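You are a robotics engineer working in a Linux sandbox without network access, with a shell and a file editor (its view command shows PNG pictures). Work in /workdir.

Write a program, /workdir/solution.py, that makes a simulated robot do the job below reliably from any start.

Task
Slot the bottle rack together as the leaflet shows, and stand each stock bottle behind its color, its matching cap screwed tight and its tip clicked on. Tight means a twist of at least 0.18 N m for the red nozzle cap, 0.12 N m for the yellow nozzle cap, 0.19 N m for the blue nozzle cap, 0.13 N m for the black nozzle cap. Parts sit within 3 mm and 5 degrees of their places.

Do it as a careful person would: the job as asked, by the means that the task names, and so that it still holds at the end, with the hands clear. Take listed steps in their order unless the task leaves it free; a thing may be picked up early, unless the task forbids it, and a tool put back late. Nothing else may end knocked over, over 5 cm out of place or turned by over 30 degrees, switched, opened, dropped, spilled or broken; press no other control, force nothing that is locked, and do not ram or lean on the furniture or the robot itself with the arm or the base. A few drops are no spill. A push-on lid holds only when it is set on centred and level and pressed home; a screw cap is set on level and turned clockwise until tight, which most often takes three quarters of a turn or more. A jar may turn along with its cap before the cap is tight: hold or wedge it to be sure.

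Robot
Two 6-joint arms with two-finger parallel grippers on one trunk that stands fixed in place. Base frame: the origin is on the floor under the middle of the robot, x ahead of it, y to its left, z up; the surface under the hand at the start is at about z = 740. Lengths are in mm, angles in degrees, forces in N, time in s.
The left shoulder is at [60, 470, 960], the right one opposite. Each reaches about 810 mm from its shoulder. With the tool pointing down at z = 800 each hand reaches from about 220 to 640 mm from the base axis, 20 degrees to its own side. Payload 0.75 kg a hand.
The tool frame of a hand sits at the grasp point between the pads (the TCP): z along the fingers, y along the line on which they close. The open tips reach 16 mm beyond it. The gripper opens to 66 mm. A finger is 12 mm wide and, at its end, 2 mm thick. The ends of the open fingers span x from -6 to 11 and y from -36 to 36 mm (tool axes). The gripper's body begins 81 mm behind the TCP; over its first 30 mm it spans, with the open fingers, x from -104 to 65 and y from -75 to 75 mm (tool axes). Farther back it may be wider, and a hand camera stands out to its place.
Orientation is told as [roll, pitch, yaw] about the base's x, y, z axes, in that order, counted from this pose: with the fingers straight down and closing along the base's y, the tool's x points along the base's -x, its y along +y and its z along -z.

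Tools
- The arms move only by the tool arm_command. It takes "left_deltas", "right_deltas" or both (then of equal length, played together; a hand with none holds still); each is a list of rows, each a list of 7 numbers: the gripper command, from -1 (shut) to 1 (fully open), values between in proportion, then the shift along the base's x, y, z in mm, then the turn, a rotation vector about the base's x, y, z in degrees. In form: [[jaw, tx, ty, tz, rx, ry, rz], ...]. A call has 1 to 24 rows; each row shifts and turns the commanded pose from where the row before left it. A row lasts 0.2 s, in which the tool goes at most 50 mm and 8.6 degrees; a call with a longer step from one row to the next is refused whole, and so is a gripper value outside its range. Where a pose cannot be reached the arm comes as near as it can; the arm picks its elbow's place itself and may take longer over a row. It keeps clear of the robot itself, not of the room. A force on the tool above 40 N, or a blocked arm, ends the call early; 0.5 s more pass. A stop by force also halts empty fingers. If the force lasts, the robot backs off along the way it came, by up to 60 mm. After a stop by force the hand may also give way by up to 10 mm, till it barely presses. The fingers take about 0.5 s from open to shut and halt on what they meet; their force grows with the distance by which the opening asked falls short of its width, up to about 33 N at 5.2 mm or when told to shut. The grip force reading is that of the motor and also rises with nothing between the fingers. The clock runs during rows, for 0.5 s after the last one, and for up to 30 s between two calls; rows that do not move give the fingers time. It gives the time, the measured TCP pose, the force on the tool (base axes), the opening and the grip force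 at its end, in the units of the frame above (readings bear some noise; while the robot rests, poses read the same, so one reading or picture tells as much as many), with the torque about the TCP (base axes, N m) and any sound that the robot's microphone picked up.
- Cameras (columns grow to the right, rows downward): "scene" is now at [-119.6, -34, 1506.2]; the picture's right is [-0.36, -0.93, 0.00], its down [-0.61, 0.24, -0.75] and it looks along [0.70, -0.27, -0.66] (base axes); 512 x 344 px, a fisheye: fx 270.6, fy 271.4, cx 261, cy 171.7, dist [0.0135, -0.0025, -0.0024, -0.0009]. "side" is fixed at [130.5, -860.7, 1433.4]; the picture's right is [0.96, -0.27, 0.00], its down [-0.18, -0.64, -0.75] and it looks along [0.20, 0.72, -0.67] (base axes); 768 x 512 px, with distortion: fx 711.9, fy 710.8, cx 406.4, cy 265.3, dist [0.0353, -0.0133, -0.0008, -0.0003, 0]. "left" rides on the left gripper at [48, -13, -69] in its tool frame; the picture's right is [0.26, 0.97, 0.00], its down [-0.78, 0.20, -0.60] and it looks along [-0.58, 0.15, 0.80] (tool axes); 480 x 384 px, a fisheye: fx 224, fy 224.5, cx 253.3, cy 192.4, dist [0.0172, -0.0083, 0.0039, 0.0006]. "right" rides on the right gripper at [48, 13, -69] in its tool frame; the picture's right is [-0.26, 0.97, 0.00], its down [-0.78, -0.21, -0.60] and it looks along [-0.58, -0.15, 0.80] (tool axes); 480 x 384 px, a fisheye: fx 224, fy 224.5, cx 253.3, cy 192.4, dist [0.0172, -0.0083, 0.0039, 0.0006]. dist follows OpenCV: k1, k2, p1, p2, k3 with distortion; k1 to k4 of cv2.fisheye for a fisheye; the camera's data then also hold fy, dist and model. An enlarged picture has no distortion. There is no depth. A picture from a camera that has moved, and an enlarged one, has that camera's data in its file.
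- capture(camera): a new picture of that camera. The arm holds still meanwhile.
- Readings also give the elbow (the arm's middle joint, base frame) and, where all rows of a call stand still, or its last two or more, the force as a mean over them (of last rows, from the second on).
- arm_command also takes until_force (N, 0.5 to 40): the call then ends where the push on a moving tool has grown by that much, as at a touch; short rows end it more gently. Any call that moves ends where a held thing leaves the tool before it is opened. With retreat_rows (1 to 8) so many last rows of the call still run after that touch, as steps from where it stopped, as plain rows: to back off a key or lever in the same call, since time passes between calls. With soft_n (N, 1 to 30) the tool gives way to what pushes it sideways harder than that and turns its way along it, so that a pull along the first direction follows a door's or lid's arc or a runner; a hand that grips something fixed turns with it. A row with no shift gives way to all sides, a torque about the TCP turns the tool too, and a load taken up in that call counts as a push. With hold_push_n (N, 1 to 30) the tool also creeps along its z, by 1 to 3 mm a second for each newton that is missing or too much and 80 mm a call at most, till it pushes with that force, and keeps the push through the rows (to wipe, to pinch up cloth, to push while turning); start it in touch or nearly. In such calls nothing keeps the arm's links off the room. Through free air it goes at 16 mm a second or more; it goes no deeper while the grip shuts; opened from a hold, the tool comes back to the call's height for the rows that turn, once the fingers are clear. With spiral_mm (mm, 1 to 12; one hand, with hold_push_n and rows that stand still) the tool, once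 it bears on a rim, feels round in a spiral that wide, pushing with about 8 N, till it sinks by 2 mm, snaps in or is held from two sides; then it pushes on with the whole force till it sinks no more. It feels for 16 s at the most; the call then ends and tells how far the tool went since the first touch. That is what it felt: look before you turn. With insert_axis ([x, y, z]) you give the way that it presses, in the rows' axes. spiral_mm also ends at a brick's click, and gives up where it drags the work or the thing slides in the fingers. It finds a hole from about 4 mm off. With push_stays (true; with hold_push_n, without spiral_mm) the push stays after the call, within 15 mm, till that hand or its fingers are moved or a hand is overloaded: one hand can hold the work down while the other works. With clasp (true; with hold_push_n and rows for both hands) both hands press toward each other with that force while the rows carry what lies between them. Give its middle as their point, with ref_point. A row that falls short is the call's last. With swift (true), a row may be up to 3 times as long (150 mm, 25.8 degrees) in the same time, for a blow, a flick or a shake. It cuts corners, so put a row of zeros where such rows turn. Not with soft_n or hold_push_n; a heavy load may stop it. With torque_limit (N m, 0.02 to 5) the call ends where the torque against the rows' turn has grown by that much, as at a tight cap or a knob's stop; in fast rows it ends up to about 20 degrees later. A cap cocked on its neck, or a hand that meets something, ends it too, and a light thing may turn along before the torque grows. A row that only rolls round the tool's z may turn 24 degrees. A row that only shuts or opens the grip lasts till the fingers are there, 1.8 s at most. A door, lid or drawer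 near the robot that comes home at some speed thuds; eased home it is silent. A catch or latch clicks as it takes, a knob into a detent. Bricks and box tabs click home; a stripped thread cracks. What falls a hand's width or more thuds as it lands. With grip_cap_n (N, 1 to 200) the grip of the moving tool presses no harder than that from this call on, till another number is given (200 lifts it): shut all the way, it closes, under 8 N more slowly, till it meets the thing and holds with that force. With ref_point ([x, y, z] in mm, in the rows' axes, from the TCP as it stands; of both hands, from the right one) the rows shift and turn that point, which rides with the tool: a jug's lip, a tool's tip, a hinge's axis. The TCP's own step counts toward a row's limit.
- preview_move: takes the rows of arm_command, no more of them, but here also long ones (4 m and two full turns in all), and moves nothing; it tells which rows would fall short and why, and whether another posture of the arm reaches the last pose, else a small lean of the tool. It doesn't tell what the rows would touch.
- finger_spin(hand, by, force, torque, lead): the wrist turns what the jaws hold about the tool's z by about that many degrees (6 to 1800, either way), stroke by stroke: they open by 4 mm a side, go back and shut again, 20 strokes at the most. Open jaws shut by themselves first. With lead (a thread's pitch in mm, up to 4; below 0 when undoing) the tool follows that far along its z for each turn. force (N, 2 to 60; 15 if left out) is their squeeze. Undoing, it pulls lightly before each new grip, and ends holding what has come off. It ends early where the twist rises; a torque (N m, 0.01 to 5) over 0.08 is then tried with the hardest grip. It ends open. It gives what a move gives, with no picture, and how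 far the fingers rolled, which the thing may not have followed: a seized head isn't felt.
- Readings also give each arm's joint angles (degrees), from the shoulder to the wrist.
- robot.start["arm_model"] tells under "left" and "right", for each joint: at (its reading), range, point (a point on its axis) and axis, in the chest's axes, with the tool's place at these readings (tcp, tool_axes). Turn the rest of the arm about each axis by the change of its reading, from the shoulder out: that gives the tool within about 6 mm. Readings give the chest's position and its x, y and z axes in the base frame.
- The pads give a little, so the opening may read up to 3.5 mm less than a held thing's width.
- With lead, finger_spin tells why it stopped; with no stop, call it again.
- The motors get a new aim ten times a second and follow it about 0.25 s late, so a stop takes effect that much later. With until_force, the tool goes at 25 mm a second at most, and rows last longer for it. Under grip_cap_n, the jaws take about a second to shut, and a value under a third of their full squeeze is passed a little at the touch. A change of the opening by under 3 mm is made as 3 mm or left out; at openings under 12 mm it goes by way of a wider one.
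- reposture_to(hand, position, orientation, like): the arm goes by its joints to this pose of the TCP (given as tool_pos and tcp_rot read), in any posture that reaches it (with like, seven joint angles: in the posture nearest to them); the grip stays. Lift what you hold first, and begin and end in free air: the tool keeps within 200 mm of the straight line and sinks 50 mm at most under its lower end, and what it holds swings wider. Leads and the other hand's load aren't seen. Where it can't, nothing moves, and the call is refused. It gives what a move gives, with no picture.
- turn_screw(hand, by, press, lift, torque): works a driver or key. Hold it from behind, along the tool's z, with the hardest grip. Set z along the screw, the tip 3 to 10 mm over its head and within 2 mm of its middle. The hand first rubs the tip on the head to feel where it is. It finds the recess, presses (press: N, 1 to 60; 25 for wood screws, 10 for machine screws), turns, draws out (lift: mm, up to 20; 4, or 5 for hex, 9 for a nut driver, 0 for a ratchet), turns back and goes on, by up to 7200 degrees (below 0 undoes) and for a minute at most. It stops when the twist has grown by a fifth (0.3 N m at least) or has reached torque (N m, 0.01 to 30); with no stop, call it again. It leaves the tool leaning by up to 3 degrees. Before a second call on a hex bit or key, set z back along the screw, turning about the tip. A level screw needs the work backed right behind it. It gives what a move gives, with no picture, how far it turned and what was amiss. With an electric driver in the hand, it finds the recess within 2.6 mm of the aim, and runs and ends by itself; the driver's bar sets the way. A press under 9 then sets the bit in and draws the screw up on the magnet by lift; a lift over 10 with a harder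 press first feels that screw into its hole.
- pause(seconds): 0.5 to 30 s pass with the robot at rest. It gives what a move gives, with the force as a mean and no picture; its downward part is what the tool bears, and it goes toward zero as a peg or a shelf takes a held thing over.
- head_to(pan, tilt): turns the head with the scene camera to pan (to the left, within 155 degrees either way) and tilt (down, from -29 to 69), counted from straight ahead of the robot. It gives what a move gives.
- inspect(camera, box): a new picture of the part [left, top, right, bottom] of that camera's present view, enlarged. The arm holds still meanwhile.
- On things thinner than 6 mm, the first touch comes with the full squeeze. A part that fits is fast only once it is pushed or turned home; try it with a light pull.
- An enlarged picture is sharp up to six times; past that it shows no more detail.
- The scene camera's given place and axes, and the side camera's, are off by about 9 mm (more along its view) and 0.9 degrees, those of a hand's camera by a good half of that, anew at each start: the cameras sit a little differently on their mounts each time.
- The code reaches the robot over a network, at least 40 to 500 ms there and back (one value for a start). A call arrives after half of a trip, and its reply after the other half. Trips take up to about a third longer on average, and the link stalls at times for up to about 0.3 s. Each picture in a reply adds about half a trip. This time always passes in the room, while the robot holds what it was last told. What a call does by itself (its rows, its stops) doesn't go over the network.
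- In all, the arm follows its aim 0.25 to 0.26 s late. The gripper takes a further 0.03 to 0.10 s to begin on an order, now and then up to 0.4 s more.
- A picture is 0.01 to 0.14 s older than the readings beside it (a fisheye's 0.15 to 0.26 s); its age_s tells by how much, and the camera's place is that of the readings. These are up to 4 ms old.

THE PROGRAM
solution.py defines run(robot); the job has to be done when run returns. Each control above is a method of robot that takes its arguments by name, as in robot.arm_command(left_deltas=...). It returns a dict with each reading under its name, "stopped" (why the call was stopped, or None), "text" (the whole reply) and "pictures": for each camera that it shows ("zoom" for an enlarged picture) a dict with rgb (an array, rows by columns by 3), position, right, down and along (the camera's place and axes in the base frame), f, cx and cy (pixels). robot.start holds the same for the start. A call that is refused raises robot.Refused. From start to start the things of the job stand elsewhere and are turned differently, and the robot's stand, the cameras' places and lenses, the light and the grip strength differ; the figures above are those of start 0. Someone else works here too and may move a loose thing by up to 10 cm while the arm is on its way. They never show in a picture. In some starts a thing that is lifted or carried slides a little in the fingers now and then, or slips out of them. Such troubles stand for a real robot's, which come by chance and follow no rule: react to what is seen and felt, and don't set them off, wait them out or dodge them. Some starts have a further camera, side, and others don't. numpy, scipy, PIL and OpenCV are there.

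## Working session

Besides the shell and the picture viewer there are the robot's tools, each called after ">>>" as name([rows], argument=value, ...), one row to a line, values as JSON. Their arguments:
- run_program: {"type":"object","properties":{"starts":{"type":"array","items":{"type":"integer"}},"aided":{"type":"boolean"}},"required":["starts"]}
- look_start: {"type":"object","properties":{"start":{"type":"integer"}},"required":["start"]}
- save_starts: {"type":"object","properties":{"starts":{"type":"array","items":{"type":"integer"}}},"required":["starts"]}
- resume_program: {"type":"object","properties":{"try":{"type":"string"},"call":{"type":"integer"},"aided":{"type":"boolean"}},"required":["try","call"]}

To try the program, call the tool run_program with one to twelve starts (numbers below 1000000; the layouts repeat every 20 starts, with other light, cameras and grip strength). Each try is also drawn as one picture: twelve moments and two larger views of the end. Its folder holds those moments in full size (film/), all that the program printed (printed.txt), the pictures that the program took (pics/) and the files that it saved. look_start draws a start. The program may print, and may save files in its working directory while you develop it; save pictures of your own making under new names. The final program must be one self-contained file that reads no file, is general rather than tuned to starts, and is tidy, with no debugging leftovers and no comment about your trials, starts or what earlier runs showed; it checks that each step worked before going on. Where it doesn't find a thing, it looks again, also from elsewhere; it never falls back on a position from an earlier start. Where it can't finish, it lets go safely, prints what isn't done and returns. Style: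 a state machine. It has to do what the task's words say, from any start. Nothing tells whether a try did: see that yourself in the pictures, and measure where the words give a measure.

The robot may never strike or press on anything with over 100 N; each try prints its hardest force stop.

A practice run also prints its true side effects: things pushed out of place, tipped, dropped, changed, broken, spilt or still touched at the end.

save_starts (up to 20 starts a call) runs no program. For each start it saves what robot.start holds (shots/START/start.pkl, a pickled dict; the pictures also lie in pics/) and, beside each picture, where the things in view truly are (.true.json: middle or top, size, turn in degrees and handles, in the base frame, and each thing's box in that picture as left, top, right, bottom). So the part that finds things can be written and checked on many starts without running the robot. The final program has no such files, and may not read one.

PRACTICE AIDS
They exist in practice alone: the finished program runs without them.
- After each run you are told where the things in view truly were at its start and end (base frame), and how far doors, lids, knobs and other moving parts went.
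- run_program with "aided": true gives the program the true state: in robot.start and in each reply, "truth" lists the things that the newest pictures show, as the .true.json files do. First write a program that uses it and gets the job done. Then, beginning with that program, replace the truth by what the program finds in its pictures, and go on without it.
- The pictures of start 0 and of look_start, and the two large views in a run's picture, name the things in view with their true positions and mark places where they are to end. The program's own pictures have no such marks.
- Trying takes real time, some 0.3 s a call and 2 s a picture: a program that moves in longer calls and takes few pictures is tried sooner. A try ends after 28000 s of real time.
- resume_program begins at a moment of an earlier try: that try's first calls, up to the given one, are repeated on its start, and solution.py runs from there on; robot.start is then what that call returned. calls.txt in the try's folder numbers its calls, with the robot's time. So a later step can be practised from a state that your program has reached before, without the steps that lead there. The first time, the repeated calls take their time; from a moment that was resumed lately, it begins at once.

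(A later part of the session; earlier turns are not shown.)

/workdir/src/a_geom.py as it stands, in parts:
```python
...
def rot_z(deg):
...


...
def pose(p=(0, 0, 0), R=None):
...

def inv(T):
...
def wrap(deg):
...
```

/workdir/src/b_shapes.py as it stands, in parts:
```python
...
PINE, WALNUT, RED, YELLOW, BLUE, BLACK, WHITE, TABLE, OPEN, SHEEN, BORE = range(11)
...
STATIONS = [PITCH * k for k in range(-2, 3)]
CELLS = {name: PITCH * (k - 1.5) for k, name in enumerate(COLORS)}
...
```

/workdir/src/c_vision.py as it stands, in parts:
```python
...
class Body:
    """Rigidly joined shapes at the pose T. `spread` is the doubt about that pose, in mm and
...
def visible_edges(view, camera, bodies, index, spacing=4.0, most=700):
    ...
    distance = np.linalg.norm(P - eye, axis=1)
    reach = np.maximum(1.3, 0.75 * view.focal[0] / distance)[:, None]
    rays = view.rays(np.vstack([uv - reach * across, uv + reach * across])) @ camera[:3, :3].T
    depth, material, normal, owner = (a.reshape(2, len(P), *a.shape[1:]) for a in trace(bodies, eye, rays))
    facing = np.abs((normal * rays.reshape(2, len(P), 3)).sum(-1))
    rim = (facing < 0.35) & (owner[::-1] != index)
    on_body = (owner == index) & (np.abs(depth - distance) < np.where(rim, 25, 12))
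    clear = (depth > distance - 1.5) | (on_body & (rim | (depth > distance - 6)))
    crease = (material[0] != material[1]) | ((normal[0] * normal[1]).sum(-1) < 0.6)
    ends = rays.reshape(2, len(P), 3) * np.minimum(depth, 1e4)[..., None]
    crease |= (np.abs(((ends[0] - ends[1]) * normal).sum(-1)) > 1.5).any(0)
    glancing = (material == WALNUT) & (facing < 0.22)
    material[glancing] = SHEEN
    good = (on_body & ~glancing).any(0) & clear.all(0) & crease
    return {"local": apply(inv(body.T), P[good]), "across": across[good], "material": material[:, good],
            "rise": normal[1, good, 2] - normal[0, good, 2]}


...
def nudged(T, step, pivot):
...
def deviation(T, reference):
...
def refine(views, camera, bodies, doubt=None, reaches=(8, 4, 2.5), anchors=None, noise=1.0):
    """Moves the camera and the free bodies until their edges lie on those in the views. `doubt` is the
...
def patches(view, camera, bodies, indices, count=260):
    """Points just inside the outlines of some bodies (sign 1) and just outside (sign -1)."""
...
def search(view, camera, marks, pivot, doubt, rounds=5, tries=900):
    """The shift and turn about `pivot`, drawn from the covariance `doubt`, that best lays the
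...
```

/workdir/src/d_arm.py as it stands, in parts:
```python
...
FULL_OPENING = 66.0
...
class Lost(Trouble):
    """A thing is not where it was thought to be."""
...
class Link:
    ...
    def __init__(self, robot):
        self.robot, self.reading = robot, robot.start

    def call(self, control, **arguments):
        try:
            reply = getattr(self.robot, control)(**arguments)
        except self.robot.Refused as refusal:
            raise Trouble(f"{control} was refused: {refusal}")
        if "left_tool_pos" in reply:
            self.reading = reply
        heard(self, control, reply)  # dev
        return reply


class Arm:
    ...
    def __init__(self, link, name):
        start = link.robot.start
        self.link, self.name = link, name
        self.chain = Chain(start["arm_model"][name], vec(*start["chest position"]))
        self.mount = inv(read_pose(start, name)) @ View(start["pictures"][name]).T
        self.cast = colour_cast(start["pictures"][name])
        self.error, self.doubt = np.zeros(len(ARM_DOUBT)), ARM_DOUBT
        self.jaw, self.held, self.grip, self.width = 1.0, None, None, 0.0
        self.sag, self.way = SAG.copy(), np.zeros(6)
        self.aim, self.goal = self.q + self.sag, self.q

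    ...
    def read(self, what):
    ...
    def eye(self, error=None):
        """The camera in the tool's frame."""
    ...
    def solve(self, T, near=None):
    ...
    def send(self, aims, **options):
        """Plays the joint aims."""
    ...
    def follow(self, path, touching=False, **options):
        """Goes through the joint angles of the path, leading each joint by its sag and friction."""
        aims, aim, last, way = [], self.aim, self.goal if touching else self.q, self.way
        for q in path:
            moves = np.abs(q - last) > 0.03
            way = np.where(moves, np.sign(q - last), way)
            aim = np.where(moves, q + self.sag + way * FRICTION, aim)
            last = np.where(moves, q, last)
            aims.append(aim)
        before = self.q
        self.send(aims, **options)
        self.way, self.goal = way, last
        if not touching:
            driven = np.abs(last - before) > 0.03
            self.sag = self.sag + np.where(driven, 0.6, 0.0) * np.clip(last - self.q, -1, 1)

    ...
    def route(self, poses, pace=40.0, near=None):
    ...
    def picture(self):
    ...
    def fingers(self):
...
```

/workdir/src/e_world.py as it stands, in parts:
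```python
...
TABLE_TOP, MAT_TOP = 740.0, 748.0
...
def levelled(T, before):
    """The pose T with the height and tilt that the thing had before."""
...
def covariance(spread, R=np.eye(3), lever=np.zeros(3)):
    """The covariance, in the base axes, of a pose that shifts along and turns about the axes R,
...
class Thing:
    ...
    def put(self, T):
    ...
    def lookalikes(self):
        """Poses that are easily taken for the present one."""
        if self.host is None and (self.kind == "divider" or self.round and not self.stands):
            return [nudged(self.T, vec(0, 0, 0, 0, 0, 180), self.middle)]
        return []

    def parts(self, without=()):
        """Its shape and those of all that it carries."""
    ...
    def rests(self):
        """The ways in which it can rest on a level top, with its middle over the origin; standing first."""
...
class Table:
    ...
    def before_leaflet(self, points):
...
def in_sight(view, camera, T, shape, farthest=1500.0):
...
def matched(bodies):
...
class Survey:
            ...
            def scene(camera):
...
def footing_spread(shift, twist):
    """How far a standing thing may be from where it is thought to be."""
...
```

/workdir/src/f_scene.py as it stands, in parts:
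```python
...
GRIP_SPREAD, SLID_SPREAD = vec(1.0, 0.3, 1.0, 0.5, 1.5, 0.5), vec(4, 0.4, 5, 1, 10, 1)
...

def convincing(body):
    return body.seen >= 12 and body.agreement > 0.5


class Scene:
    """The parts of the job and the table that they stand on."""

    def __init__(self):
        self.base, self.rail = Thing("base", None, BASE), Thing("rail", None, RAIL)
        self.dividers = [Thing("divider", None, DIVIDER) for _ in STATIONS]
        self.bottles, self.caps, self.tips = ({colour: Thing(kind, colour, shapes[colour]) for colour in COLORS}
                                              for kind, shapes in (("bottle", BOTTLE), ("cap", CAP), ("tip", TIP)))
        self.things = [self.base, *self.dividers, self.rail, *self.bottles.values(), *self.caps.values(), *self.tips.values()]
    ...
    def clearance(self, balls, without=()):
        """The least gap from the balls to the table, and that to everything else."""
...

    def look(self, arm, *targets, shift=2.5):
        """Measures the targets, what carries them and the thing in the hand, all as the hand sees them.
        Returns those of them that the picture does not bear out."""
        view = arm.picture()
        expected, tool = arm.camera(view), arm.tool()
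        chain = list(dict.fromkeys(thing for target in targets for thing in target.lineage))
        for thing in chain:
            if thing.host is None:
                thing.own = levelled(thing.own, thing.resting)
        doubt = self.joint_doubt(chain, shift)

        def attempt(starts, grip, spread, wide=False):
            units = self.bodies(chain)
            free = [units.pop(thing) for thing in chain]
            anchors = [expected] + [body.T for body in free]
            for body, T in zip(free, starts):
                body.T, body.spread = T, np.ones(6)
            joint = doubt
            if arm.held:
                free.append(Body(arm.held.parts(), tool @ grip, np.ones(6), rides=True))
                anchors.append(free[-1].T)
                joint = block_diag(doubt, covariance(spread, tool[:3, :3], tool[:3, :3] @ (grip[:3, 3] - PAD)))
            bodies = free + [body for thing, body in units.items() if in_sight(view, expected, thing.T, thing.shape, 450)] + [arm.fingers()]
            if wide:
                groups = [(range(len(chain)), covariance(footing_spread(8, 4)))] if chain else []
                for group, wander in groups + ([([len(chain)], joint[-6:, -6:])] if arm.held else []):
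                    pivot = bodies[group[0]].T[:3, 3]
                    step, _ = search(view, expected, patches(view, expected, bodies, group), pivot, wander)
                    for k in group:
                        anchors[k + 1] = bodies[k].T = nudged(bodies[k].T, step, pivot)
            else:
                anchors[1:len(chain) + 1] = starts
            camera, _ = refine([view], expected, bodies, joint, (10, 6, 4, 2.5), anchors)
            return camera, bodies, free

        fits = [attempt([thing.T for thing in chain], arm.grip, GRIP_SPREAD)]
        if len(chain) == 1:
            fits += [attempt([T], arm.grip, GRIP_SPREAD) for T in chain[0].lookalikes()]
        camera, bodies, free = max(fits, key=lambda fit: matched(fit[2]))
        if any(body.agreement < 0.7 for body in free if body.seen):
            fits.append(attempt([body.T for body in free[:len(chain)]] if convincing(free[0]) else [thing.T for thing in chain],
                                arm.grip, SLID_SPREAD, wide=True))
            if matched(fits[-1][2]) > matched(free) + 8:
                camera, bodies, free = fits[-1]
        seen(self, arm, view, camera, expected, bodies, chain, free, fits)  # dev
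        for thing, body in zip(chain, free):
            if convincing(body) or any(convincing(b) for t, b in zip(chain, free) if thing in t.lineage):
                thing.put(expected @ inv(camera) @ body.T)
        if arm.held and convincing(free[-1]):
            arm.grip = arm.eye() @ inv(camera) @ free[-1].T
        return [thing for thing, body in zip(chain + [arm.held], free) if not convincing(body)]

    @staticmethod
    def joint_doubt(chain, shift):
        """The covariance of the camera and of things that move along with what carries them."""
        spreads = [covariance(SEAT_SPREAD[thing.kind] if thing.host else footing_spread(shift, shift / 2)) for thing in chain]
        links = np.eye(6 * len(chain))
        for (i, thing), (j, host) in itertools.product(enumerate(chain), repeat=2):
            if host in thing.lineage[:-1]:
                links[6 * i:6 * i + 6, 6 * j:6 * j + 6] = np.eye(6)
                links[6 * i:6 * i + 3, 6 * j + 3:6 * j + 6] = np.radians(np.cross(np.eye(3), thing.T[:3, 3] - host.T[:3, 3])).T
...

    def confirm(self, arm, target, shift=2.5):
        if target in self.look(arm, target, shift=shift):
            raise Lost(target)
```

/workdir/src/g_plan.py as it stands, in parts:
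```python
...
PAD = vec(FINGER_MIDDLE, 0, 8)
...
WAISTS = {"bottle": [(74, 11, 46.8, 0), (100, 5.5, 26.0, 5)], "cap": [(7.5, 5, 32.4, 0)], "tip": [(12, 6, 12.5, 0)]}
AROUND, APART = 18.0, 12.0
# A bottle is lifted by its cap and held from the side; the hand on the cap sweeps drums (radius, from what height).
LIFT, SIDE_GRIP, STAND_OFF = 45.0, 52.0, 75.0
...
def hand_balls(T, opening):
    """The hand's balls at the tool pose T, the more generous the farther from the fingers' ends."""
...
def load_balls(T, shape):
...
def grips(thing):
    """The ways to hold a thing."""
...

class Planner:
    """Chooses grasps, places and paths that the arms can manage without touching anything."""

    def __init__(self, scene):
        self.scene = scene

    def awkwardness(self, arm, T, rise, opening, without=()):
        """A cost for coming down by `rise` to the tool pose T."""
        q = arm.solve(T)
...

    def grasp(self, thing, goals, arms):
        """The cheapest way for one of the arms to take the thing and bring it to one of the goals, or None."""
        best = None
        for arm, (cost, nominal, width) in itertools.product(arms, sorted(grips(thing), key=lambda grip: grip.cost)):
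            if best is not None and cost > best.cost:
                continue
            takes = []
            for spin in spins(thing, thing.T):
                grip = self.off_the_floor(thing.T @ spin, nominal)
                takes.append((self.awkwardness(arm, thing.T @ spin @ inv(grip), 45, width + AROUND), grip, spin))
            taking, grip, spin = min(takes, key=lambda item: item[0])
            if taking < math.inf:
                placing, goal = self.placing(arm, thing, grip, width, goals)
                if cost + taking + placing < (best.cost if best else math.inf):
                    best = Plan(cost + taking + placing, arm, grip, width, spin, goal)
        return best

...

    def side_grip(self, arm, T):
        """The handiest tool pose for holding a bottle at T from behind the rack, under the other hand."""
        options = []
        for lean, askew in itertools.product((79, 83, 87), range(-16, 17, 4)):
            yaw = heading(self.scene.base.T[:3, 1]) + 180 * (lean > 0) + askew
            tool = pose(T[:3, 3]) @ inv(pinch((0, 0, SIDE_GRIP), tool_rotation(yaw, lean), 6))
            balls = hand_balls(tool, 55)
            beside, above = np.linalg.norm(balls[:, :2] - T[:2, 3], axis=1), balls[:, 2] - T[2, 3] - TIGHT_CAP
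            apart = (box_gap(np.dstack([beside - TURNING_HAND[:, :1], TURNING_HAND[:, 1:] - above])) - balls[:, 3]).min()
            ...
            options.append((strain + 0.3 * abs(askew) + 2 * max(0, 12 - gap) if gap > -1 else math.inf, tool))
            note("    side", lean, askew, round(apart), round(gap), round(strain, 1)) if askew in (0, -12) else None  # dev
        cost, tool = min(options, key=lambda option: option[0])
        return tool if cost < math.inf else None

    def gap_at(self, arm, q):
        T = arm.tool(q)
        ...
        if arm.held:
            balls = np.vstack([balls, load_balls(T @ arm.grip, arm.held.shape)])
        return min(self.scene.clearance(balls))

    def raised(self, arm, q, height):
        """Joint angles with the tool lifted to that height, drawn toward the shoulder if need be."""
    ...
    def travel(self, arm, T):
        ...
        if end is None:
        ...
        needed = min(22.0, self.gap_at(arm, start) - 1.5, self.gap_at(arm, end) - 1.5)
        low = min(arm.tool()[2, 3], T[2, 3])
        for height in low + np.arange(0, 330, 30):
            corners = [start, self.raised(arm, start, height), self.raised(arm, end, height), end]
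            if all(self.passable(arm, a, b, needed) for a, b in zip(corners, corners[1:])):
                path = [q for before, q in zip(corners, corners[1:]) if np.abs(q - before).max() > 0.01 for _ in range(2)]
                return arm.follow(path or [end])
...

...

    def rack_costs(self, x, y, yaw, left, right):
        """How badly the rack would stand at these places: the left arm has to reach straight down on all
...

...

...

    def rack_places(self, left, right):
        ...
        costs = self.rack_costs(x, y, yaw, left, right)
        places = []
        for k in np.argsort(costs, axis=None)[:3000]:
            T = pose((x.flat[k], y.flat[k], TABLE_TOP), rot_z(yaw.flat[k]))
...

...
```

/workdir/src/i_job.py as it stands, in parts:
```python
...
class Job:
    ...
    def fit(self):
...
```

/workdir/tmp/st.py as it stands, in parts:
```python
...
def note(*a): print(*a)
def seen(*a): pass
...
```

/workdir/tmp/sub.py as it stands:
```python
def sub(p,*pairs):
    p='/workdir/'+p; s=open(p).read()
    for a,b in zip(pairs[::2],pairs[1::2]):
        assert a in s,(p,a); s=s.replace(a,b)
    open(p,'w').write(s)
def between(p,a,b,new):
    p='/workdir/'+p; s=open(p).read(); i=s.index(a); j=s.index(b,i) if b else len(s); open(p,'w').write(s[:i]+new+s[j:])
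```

```bash
cd /workdir; cp -r src tmp/src_before_rework; cat > /tmp/e.py <<'E'
exec(open('/workdir/tmp/sub.py').read())
sub('src/c_vision.py',
"""    crease = (material[0] != material[1]) | ((normal[0] * normal[1]).sum(-1) < 0.6)
""","""    painted = (owner == index).all(0) & (facing < 0.3).any(0)
    crease = ((material[0] != material[1]) & ~painted) | ((normal[0] * normal[1]).sum(-1) < 0.6)
""",
"""    glancing = (material == WALNUT) & (facing < 0.22)
""","""    flat = np.array([isinstance(other.parts[0][0], Faceted) and not other.parts[0][0].material == BLACK for other in bodies] + [False])
    glancing = flat[owner] & (facing < 0.22)
""")
sub('src/d_arm.py',
"""        self.robot, self.reading = robot, robot.start
""","""        self.robot, self.reading, self.sounds = robot, robot.start, []
""",
"""        heard(self, control, reply)  # dev
        return reply
""","""        self.sounds.append(str(reply.get("heard") or ""))
        heard(self, control, reply)  # dev
        return reply

    def heard(self, *words):
        return any(word in sound for sound in self.sounds for word in words)
""",
"""        self.jaw, self.held, self.grip, self.width = 1.0, None, None, 0.0
""","""        self.jaw, self.width = 1.0, 0.0
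        self.held = self.grip = self.first_grip = None
""",
"""        before = self.q
        self.send(aims, **options)
""","""        before = self.q
        old = self.aim  # dev
        self.send(aims, **options)
        moved(self, before, old, aims, path, way, touching)  # dev
""")
between('src/f_scene.py','def convincing(body):','class Scene:','''def convincing(body):
    return body.seen >= 12 and body.agreement > 0.5


def refuted(body):
    return body.seen >= 25 and body.agreement < 0.3


''')
between('src/f_scene.py','    def look(self, arm','    @staticmethod','''    def look(self, arm, *targets, shift=2.5):
        """Measures the targets, what carries them and the thing in the hand, all as the hand sees them.
        Returns the fitted body of each."""
        view = arm.picture()
        expected, tool = arm.camera(view), arm.tool()
        chain = list(dict.fromkeys(thing for target in targets for thing in target.lineage))
        for thing in chain:
            if thing.host is None:
                thing.own = levelled(thing.own, thing.resting)
        doubt = self.joint_doubt(chain, shift)

        def attempt(starts, wander=False, slide=False):
            units = self.bodies(chain)
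            free, joint = [units.pop(thing) for thing in chain], doubt
            for body, T in zip(free, starts):
                body.T, body.spread = T, np.ones(6)
            groups = [(range(len(chain)), covariance(footing_spread(8, 4)))] if wander else []
            if arm.held:
                free.append(Body(arm.held.parts(), tool @ arm.first_grip, np.ones(6), rides=True))
                lever = tool[:3, :3] @ (arm.first_grip[:3, 3] - PAD)
                joint = block_diag(doubt, covariance(SLID_SPREAD if slide else GRIP_SPREAD, tool[:3, :3], lever))
                groups += [([len(chain)], joint[-6:, -6:])] if slide else []
            bodies = free + [body for thing, body in units.items() if in_sight(view, expected, thing.T, thing.shape, 450)] + [arm.fingers()]
            for group, spread in groups:
                pivot = bodies[group[0]].T[:3, 3]
                step, _ = search(view, expected, patches(view, expected, bodies, group), pivot, spread)
                for k in group:
                    bodies[k].T = nudged(bodies[k].T, step, pivot)
            camera, _ = refine([view], expected, bodies, joint, (10, 6, 4, 2.5))
            return Fit(camera, bodies, free, slide)

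        starts = [[thing.T for thing in chain]] + [[T] for thing in chain if len(chain) == 1 for T in thing.lookalikes()]
        best = max(map(attempt, starts), key=lambda fit: matched(fit.free))
        fits = [best]  # dev
        if any(body.agreement < 0.7 for body in best.free[:len(chain)]):
            wider = [attempt(start, wander=True) for start in starts]
            fits += wider  # dev
            best = max([best] + wider, key=lambda fit: matched(fit.free) + 8 * (fit is best))
        if arm.held and (best.free[-1].agreement < 0.9 or arm.held.kind == "tip"):
            slid = attempt([expected @ inv(best.camera) @ body.T for body in best.free[:len(chain)]], slide=True)
            fits += [slid]  # dev
            if slid.free[-1].agreement > best.free[-1].agreement + 0.07 and matched(slid.free[-1:]) > matched(best.free[-1:]):
                best = slid
        seen(self, arm, view, best, expected, chain, fits)  # dev
        found = dict(zip(chain + [arm.held], best.free))
        for thing in chain:
            if any(convincing(found[other]) for other in chain if thing in other.lineage):
                thing.put(expected @ inv(best.camera) @ found[thing].T)
        if arm.held and convincing(found[arm.held]):
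            arm.grip = arm.eye() @ inv(best.camera) @ found[arm.held].T
            arm.first_grip = arm.grip if best.slid else arm.first_grip
        compare(self, arm, chain)  # dev
        return found

''')
between('src/f_scene.py','    def confirm(self',None,'''    def confirm(self, arm, target, shift=2.5):
        """Measures the target, or at least what carries it; raises Lost where the picture tells otherwise."""
        found = self.look(arm, target, shift=shift)
        for thing in target.lineage:
            above = [found[other] for other in target.lineage if thing in other.lineage]
            if not any(map(convincing, above)) and (thing.host is None or refuted(found[thing])):
                raise Lost(thing)
''')
sub('src/f_scene.py','''

def convincing(body):''','''Fit = collections.namedtuple("Fit", "camera bodies free slid")


def convincing(body):''')
sub('src/e_world.py',"""        if self.host is None and (self.kind == "divider" or self.round and not self.stands):""",
"""        if self.host is None and (self.kind in ("divider", "rail") or self.round and not self.stands):""")

sub('src/g_plan.py','''    def __init__(self, scene):
        self.scene = scene
''','''    def __init__(self, scene, left, right):
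        self.scene, self.left, self.right, self.arms = scene, left, right, (left, right)
''',
'''    def grasp(self, thing, goals, arms):
        """The cheapest way for one of the arms to take the thing and bring it to one of the goals, or None."""
        best = None
        for arm, (cost, nominal, width) in itertools.product(arms, sorted(grips(thing), key=lambda grip: grip.cost)):
''','''    def grasp(self, thing, goals, by=()):
        """The cheapest way for an arm to take the thing and bring it to one of the goals, or None.
        `by` are poses that the thing has to pass through."""
        best = None
        for arm, (cost, nominal, width) in itertools.product(self.arms, sorted(grips(thing), key=lambda grip: grip.cost)):
''',
'''            if taking < math.inf:
''','''            if taking < math.inf and arm.route([T @ inv(grip) for T in by], near=arm.solve(thing.T @ spin @ inv(grip))) is not None:
''',
'''    def side_grip(self, arm, T):
        """The handiest tool pose for holding a bottle at T from behind the rack, under the other hand."""
        options = []
''','''    def free_places(self, thing):
        """Poses in which the thing could stand on bare table near the rack, with room for a hand around it."""
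        table, rest = self.scene.table, thing.rests()[0]
        x, y, yaw = np.meshgrid(np.arange(240.0, 620, 15), np.arange(-420.0, 540, 15), [0] if thing.round else [0, 45, 90, 135])
        footprint = laid_out(x, y, yaw, load_balls(rest, thing.shape)[::6, :2])
        fits = (table.room(footprint).min(-1) > 6) & (table.before_leaflet(footprint).min(-1) > 70)
        places = []
        for k in sorted(np.flatnonzero(fits), key=lambda k: math.hypot(x.flat[k] - 380, y.flat[k])):
            T = pose((x.flat[k], y.flat[k], TABLE_TOP), rot_z(yaw.flat[k])) @ rest
            if (all(np.linalg.norm(deviation(T, U)) > 44 for U in places)
                    and self.scene.clearance(load_balls(T, thing.shape), [thing])[1] > 38):
                places.append(T)
            if len(places) == 8:
                break
        return places

    def side_grip(self, T):
        """The handiest pose of the right hand for holding a bottle at T from behind the rack, under the left hand."""
        arm, options = self.right, []
''',
'''            note("    side", lean, askew, round(apart), round(gap), round(strain, 1)) if askew in (0, -12) else None  # dev
''','',
'''        return min(self.scene.clearance(balls))

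    def raised''','''        theirs = hand_balls((self.left if arm is self.right else self.right).tool(), FULL_OPENING)
        apart = np.linalg.norm(balls[:, None, :3] - theirs[:, :3], axis=2) - balls[:, 3:] - theirs[:, 3]
        return min(apart.min(), *self.scene.clearance(balls))

    def raised''',
'''        low = min(arm.tool()[2, 3], T[2, 3])
        for height in low + np.arange(0, 330, 30):
''','''        low = min(arm.tool()[2, 3], T[2, 3])
        if not arm.held and np.linalg.norm((arm.tool() - T)[:2, 3]) > 120:
            low = max(low, CRUISE)
        for height in low + np.arange(0, 330, 30):
''',
'''AROUND, APART = 18.0, 12.0
''','''AROUND, APART, CRUISE = 18.0, 12.0, 900.0
''',
'''class Planner:''','''def laid_out(x, y, yaw, local):
    """For arrays of places and headings, where the local points come to lie on the table."""
    flat = (x + 1j * y)[..., None] + np.exp(1j * np.radians(yaw))[..., None] * (np.array(local) @ (1, 1j))
    return np.stack([flat.real, flat.imag, np.full(flat.shape, TABLE_TOP)], -1)


class Planner:''')
between('src/g_plan.py','    def rack_costs(','        places = []\n        for k in np.argsort','''    def rack_costs(self, x, y, yaw):
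        """How badly the rack would stand at these places: the left arm has to reach straight down on all of it
        from the rail's side, the right one has to reach its cells from above and behind, and it needs bare table."""
        def beyond(reach, local, arm):
            away = np.linalg.norm((laid_out(x, y, yaw, local) - arm.chain.shoulder)[..., :2], axis=-1)
            return np.maximum(0, away.max(-1) - reach)

        table, left, right = self.scene.table, self.left, self.right
        cells, stations = [(at, 0) for at in CELLS.values()], [(at, 0) for at in STATIONS]
        wrists = [(at + 17, 197) for at in CELLS.values()]
        room = table.room(laid_out(x, y, yaw, list(itertools.product(np.linspace(-132, 132, 7), (-48, 0, 48))))).min(-1)
        ahead = table.before_leaflet(laid_out(x, y, yaw, stations + wrists)).min(-1)
        outward = np.degrees(np.arctan2(y - left.chain.shoulder[1], x - left.chain.shoulder[0]))
        return (0.3 * beyond(600, cells, right) + 1.5 * beyond(700, cells, right) + 3.0 * beyond(535, wrists, right)
                + 1.0 * beyond(550, stations, left) + 3.0 * beyond(555, cells, left) + 0.4 * np.abs(wrap(yaw + 90 - outward))
                + 2.0 * np.maximum(0, 14 - room) + 200 * (room < 1) + 1.0 * np.maximum(0, 95 - ahead))

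    def rack_places(self):
        """Poses for the rack's base with their costs, best first."""
        x, y, yaw = np.meshgrid(np.arange(260.0, 640, 10), np.arange(-120.0, 320, 10), np.arange(0.0, 360, 7.5))
        costs = self.rack_costs(x, y, yaw)
''')
E
python /tmp/e.py; cat tmp/mock.py; cat tmp/env.py
```

```text
exec(open('/workdir/tmp/env.py').read()); exec(open('/workdir/exp/dev.py').read())
os.makedirs('/tmp/mock',exist_ok=True)
class Mock:
    class Refused(Exception): pass
    def __init__(s,n):
        s.start=pickle.load(open(f'/workdir/shots/{n%20}/start.pkl','rb')); s.r={k:v for k,v in s.start.items() if k.startswith(('left','right'))}; s.r.update(stopped=None,clock=0)
        s.ch={h:Chain(s.start['arm_model'][h],vec(*s.start['chest position'])) for h in ('left','right')}; s.cmd={}; s.run=f'/workdir/runs/016_start{n}'; s.start['pictures']['scene']=load(s.run+'/pics/000_scene.png'); s.zs=sorted(glob.glob(s.run+'/pics/*zoom.png'))
    def set(s,h):
        q=s.ch[h].solve(s.cmd[h],read_joints(s.r,h)); assert q is not None,'unreachable'
        q=q-SAG; T=s.ch[h].forward(q); s.r=dict(s.r); s.r.update({h+'_tool_pos':T[:3,3],h+'_tcp_rot':pose_angles(T),h+'_joint angles':np.insert(q,2,0)}); return s.r
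    def reposture_to(s,hand,position,orientation,like):
        s.cmd[hand]=read_pose({'x_tool_pos':position,'x_tcp_rot':orientation},'x'); s.r[hand+'_joint angles']=like; return s.set(hand)
    def arm_command(s,**k):
        h='left' if 'left_deltas' in k else 'right'
        for row in k[h+'_deltas']:
            s.cmd[h]=nudged(s.cmd[h],np.array(row[1:]),s.cmd[h][:3,3]); s.set(h); s.r['clock']+=.2
        s.r['clock']+=.8; w=getattr(s.job.hands,h).width
        s.r[h+'_opening']=(row[0]+1)*33 or w; return s.r
    def head_to(s,**k): return {}
    def capture(s,camera): return dict(pictures={camera:load(sorted(glob.glob(s.run+'/pics/*scene.png'))[-1]) if camera=='scene' else s.start['pictures'][camera]})
    def inspect(s,**k): return dict(pictures=dict(zoom=load(s.zs.pop(0))))
def fakelook(self,arm,*t,**k): arm.link.robot.r['clock']+=1.5; return []
Scene.look=fakelook
Survey.seat_camera=lambda *a:True
_abs=Survey.absorb; Survey.absorb=lambda s,eye,v,t,f=1500: [1]
Hands.examine=lambda s,t:None
FRICTION*=0; GIVE*=0
if __name__=='__main__':
  for n in map(int,sys.argv[1:]):
    os.makedirs(f'/tmp/mock/{n}',exist_ok=True); os.chdir(f'/tmp/mock/{n}'); DEV.update(log=None,calls=0,start=None)
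    m=Mock(n); job=m.job=Job(m); t0=time.time()
    if os.path.exists('survey.pkl'):
        for a in job.hands.arms: a.repost(job.hands.parking(a))
        d=pickle.load(open('survey.pkl','rb')); d['arms']=[dict(held=None)]*2; restore(job,d)
    else:
        job.survey(); pickle.dump(plain(job),open('survey.pkl','wb'))
    print('##',n,[t.name for t in job.scene.things if not t.known],[t.name for t in job.scene.known if not t.stands],round(time.time()-t0))
    try: job.run(State.CHOOSE)
    except Exception: print(traceback.format_exc()[-700:])
    print('clock',round(m.r['clock']),'calls',DEV['calls'],'cpu',round(time.time()-t0))
import sys,pickle,glob,time,os; sys.path.insert(0,'/workdir/tmp')
for f in sorted(glob.glob('/workdir/src/[a-y]_*.py')): exec(compile(open(f).read(),f,'exec'))
exec(open('/workdir/tmp/draw.py').read())
from sheet import sheet
from truth import truth
np.set_printoptions(precision=2,suppress=True,linewidth=200)
```

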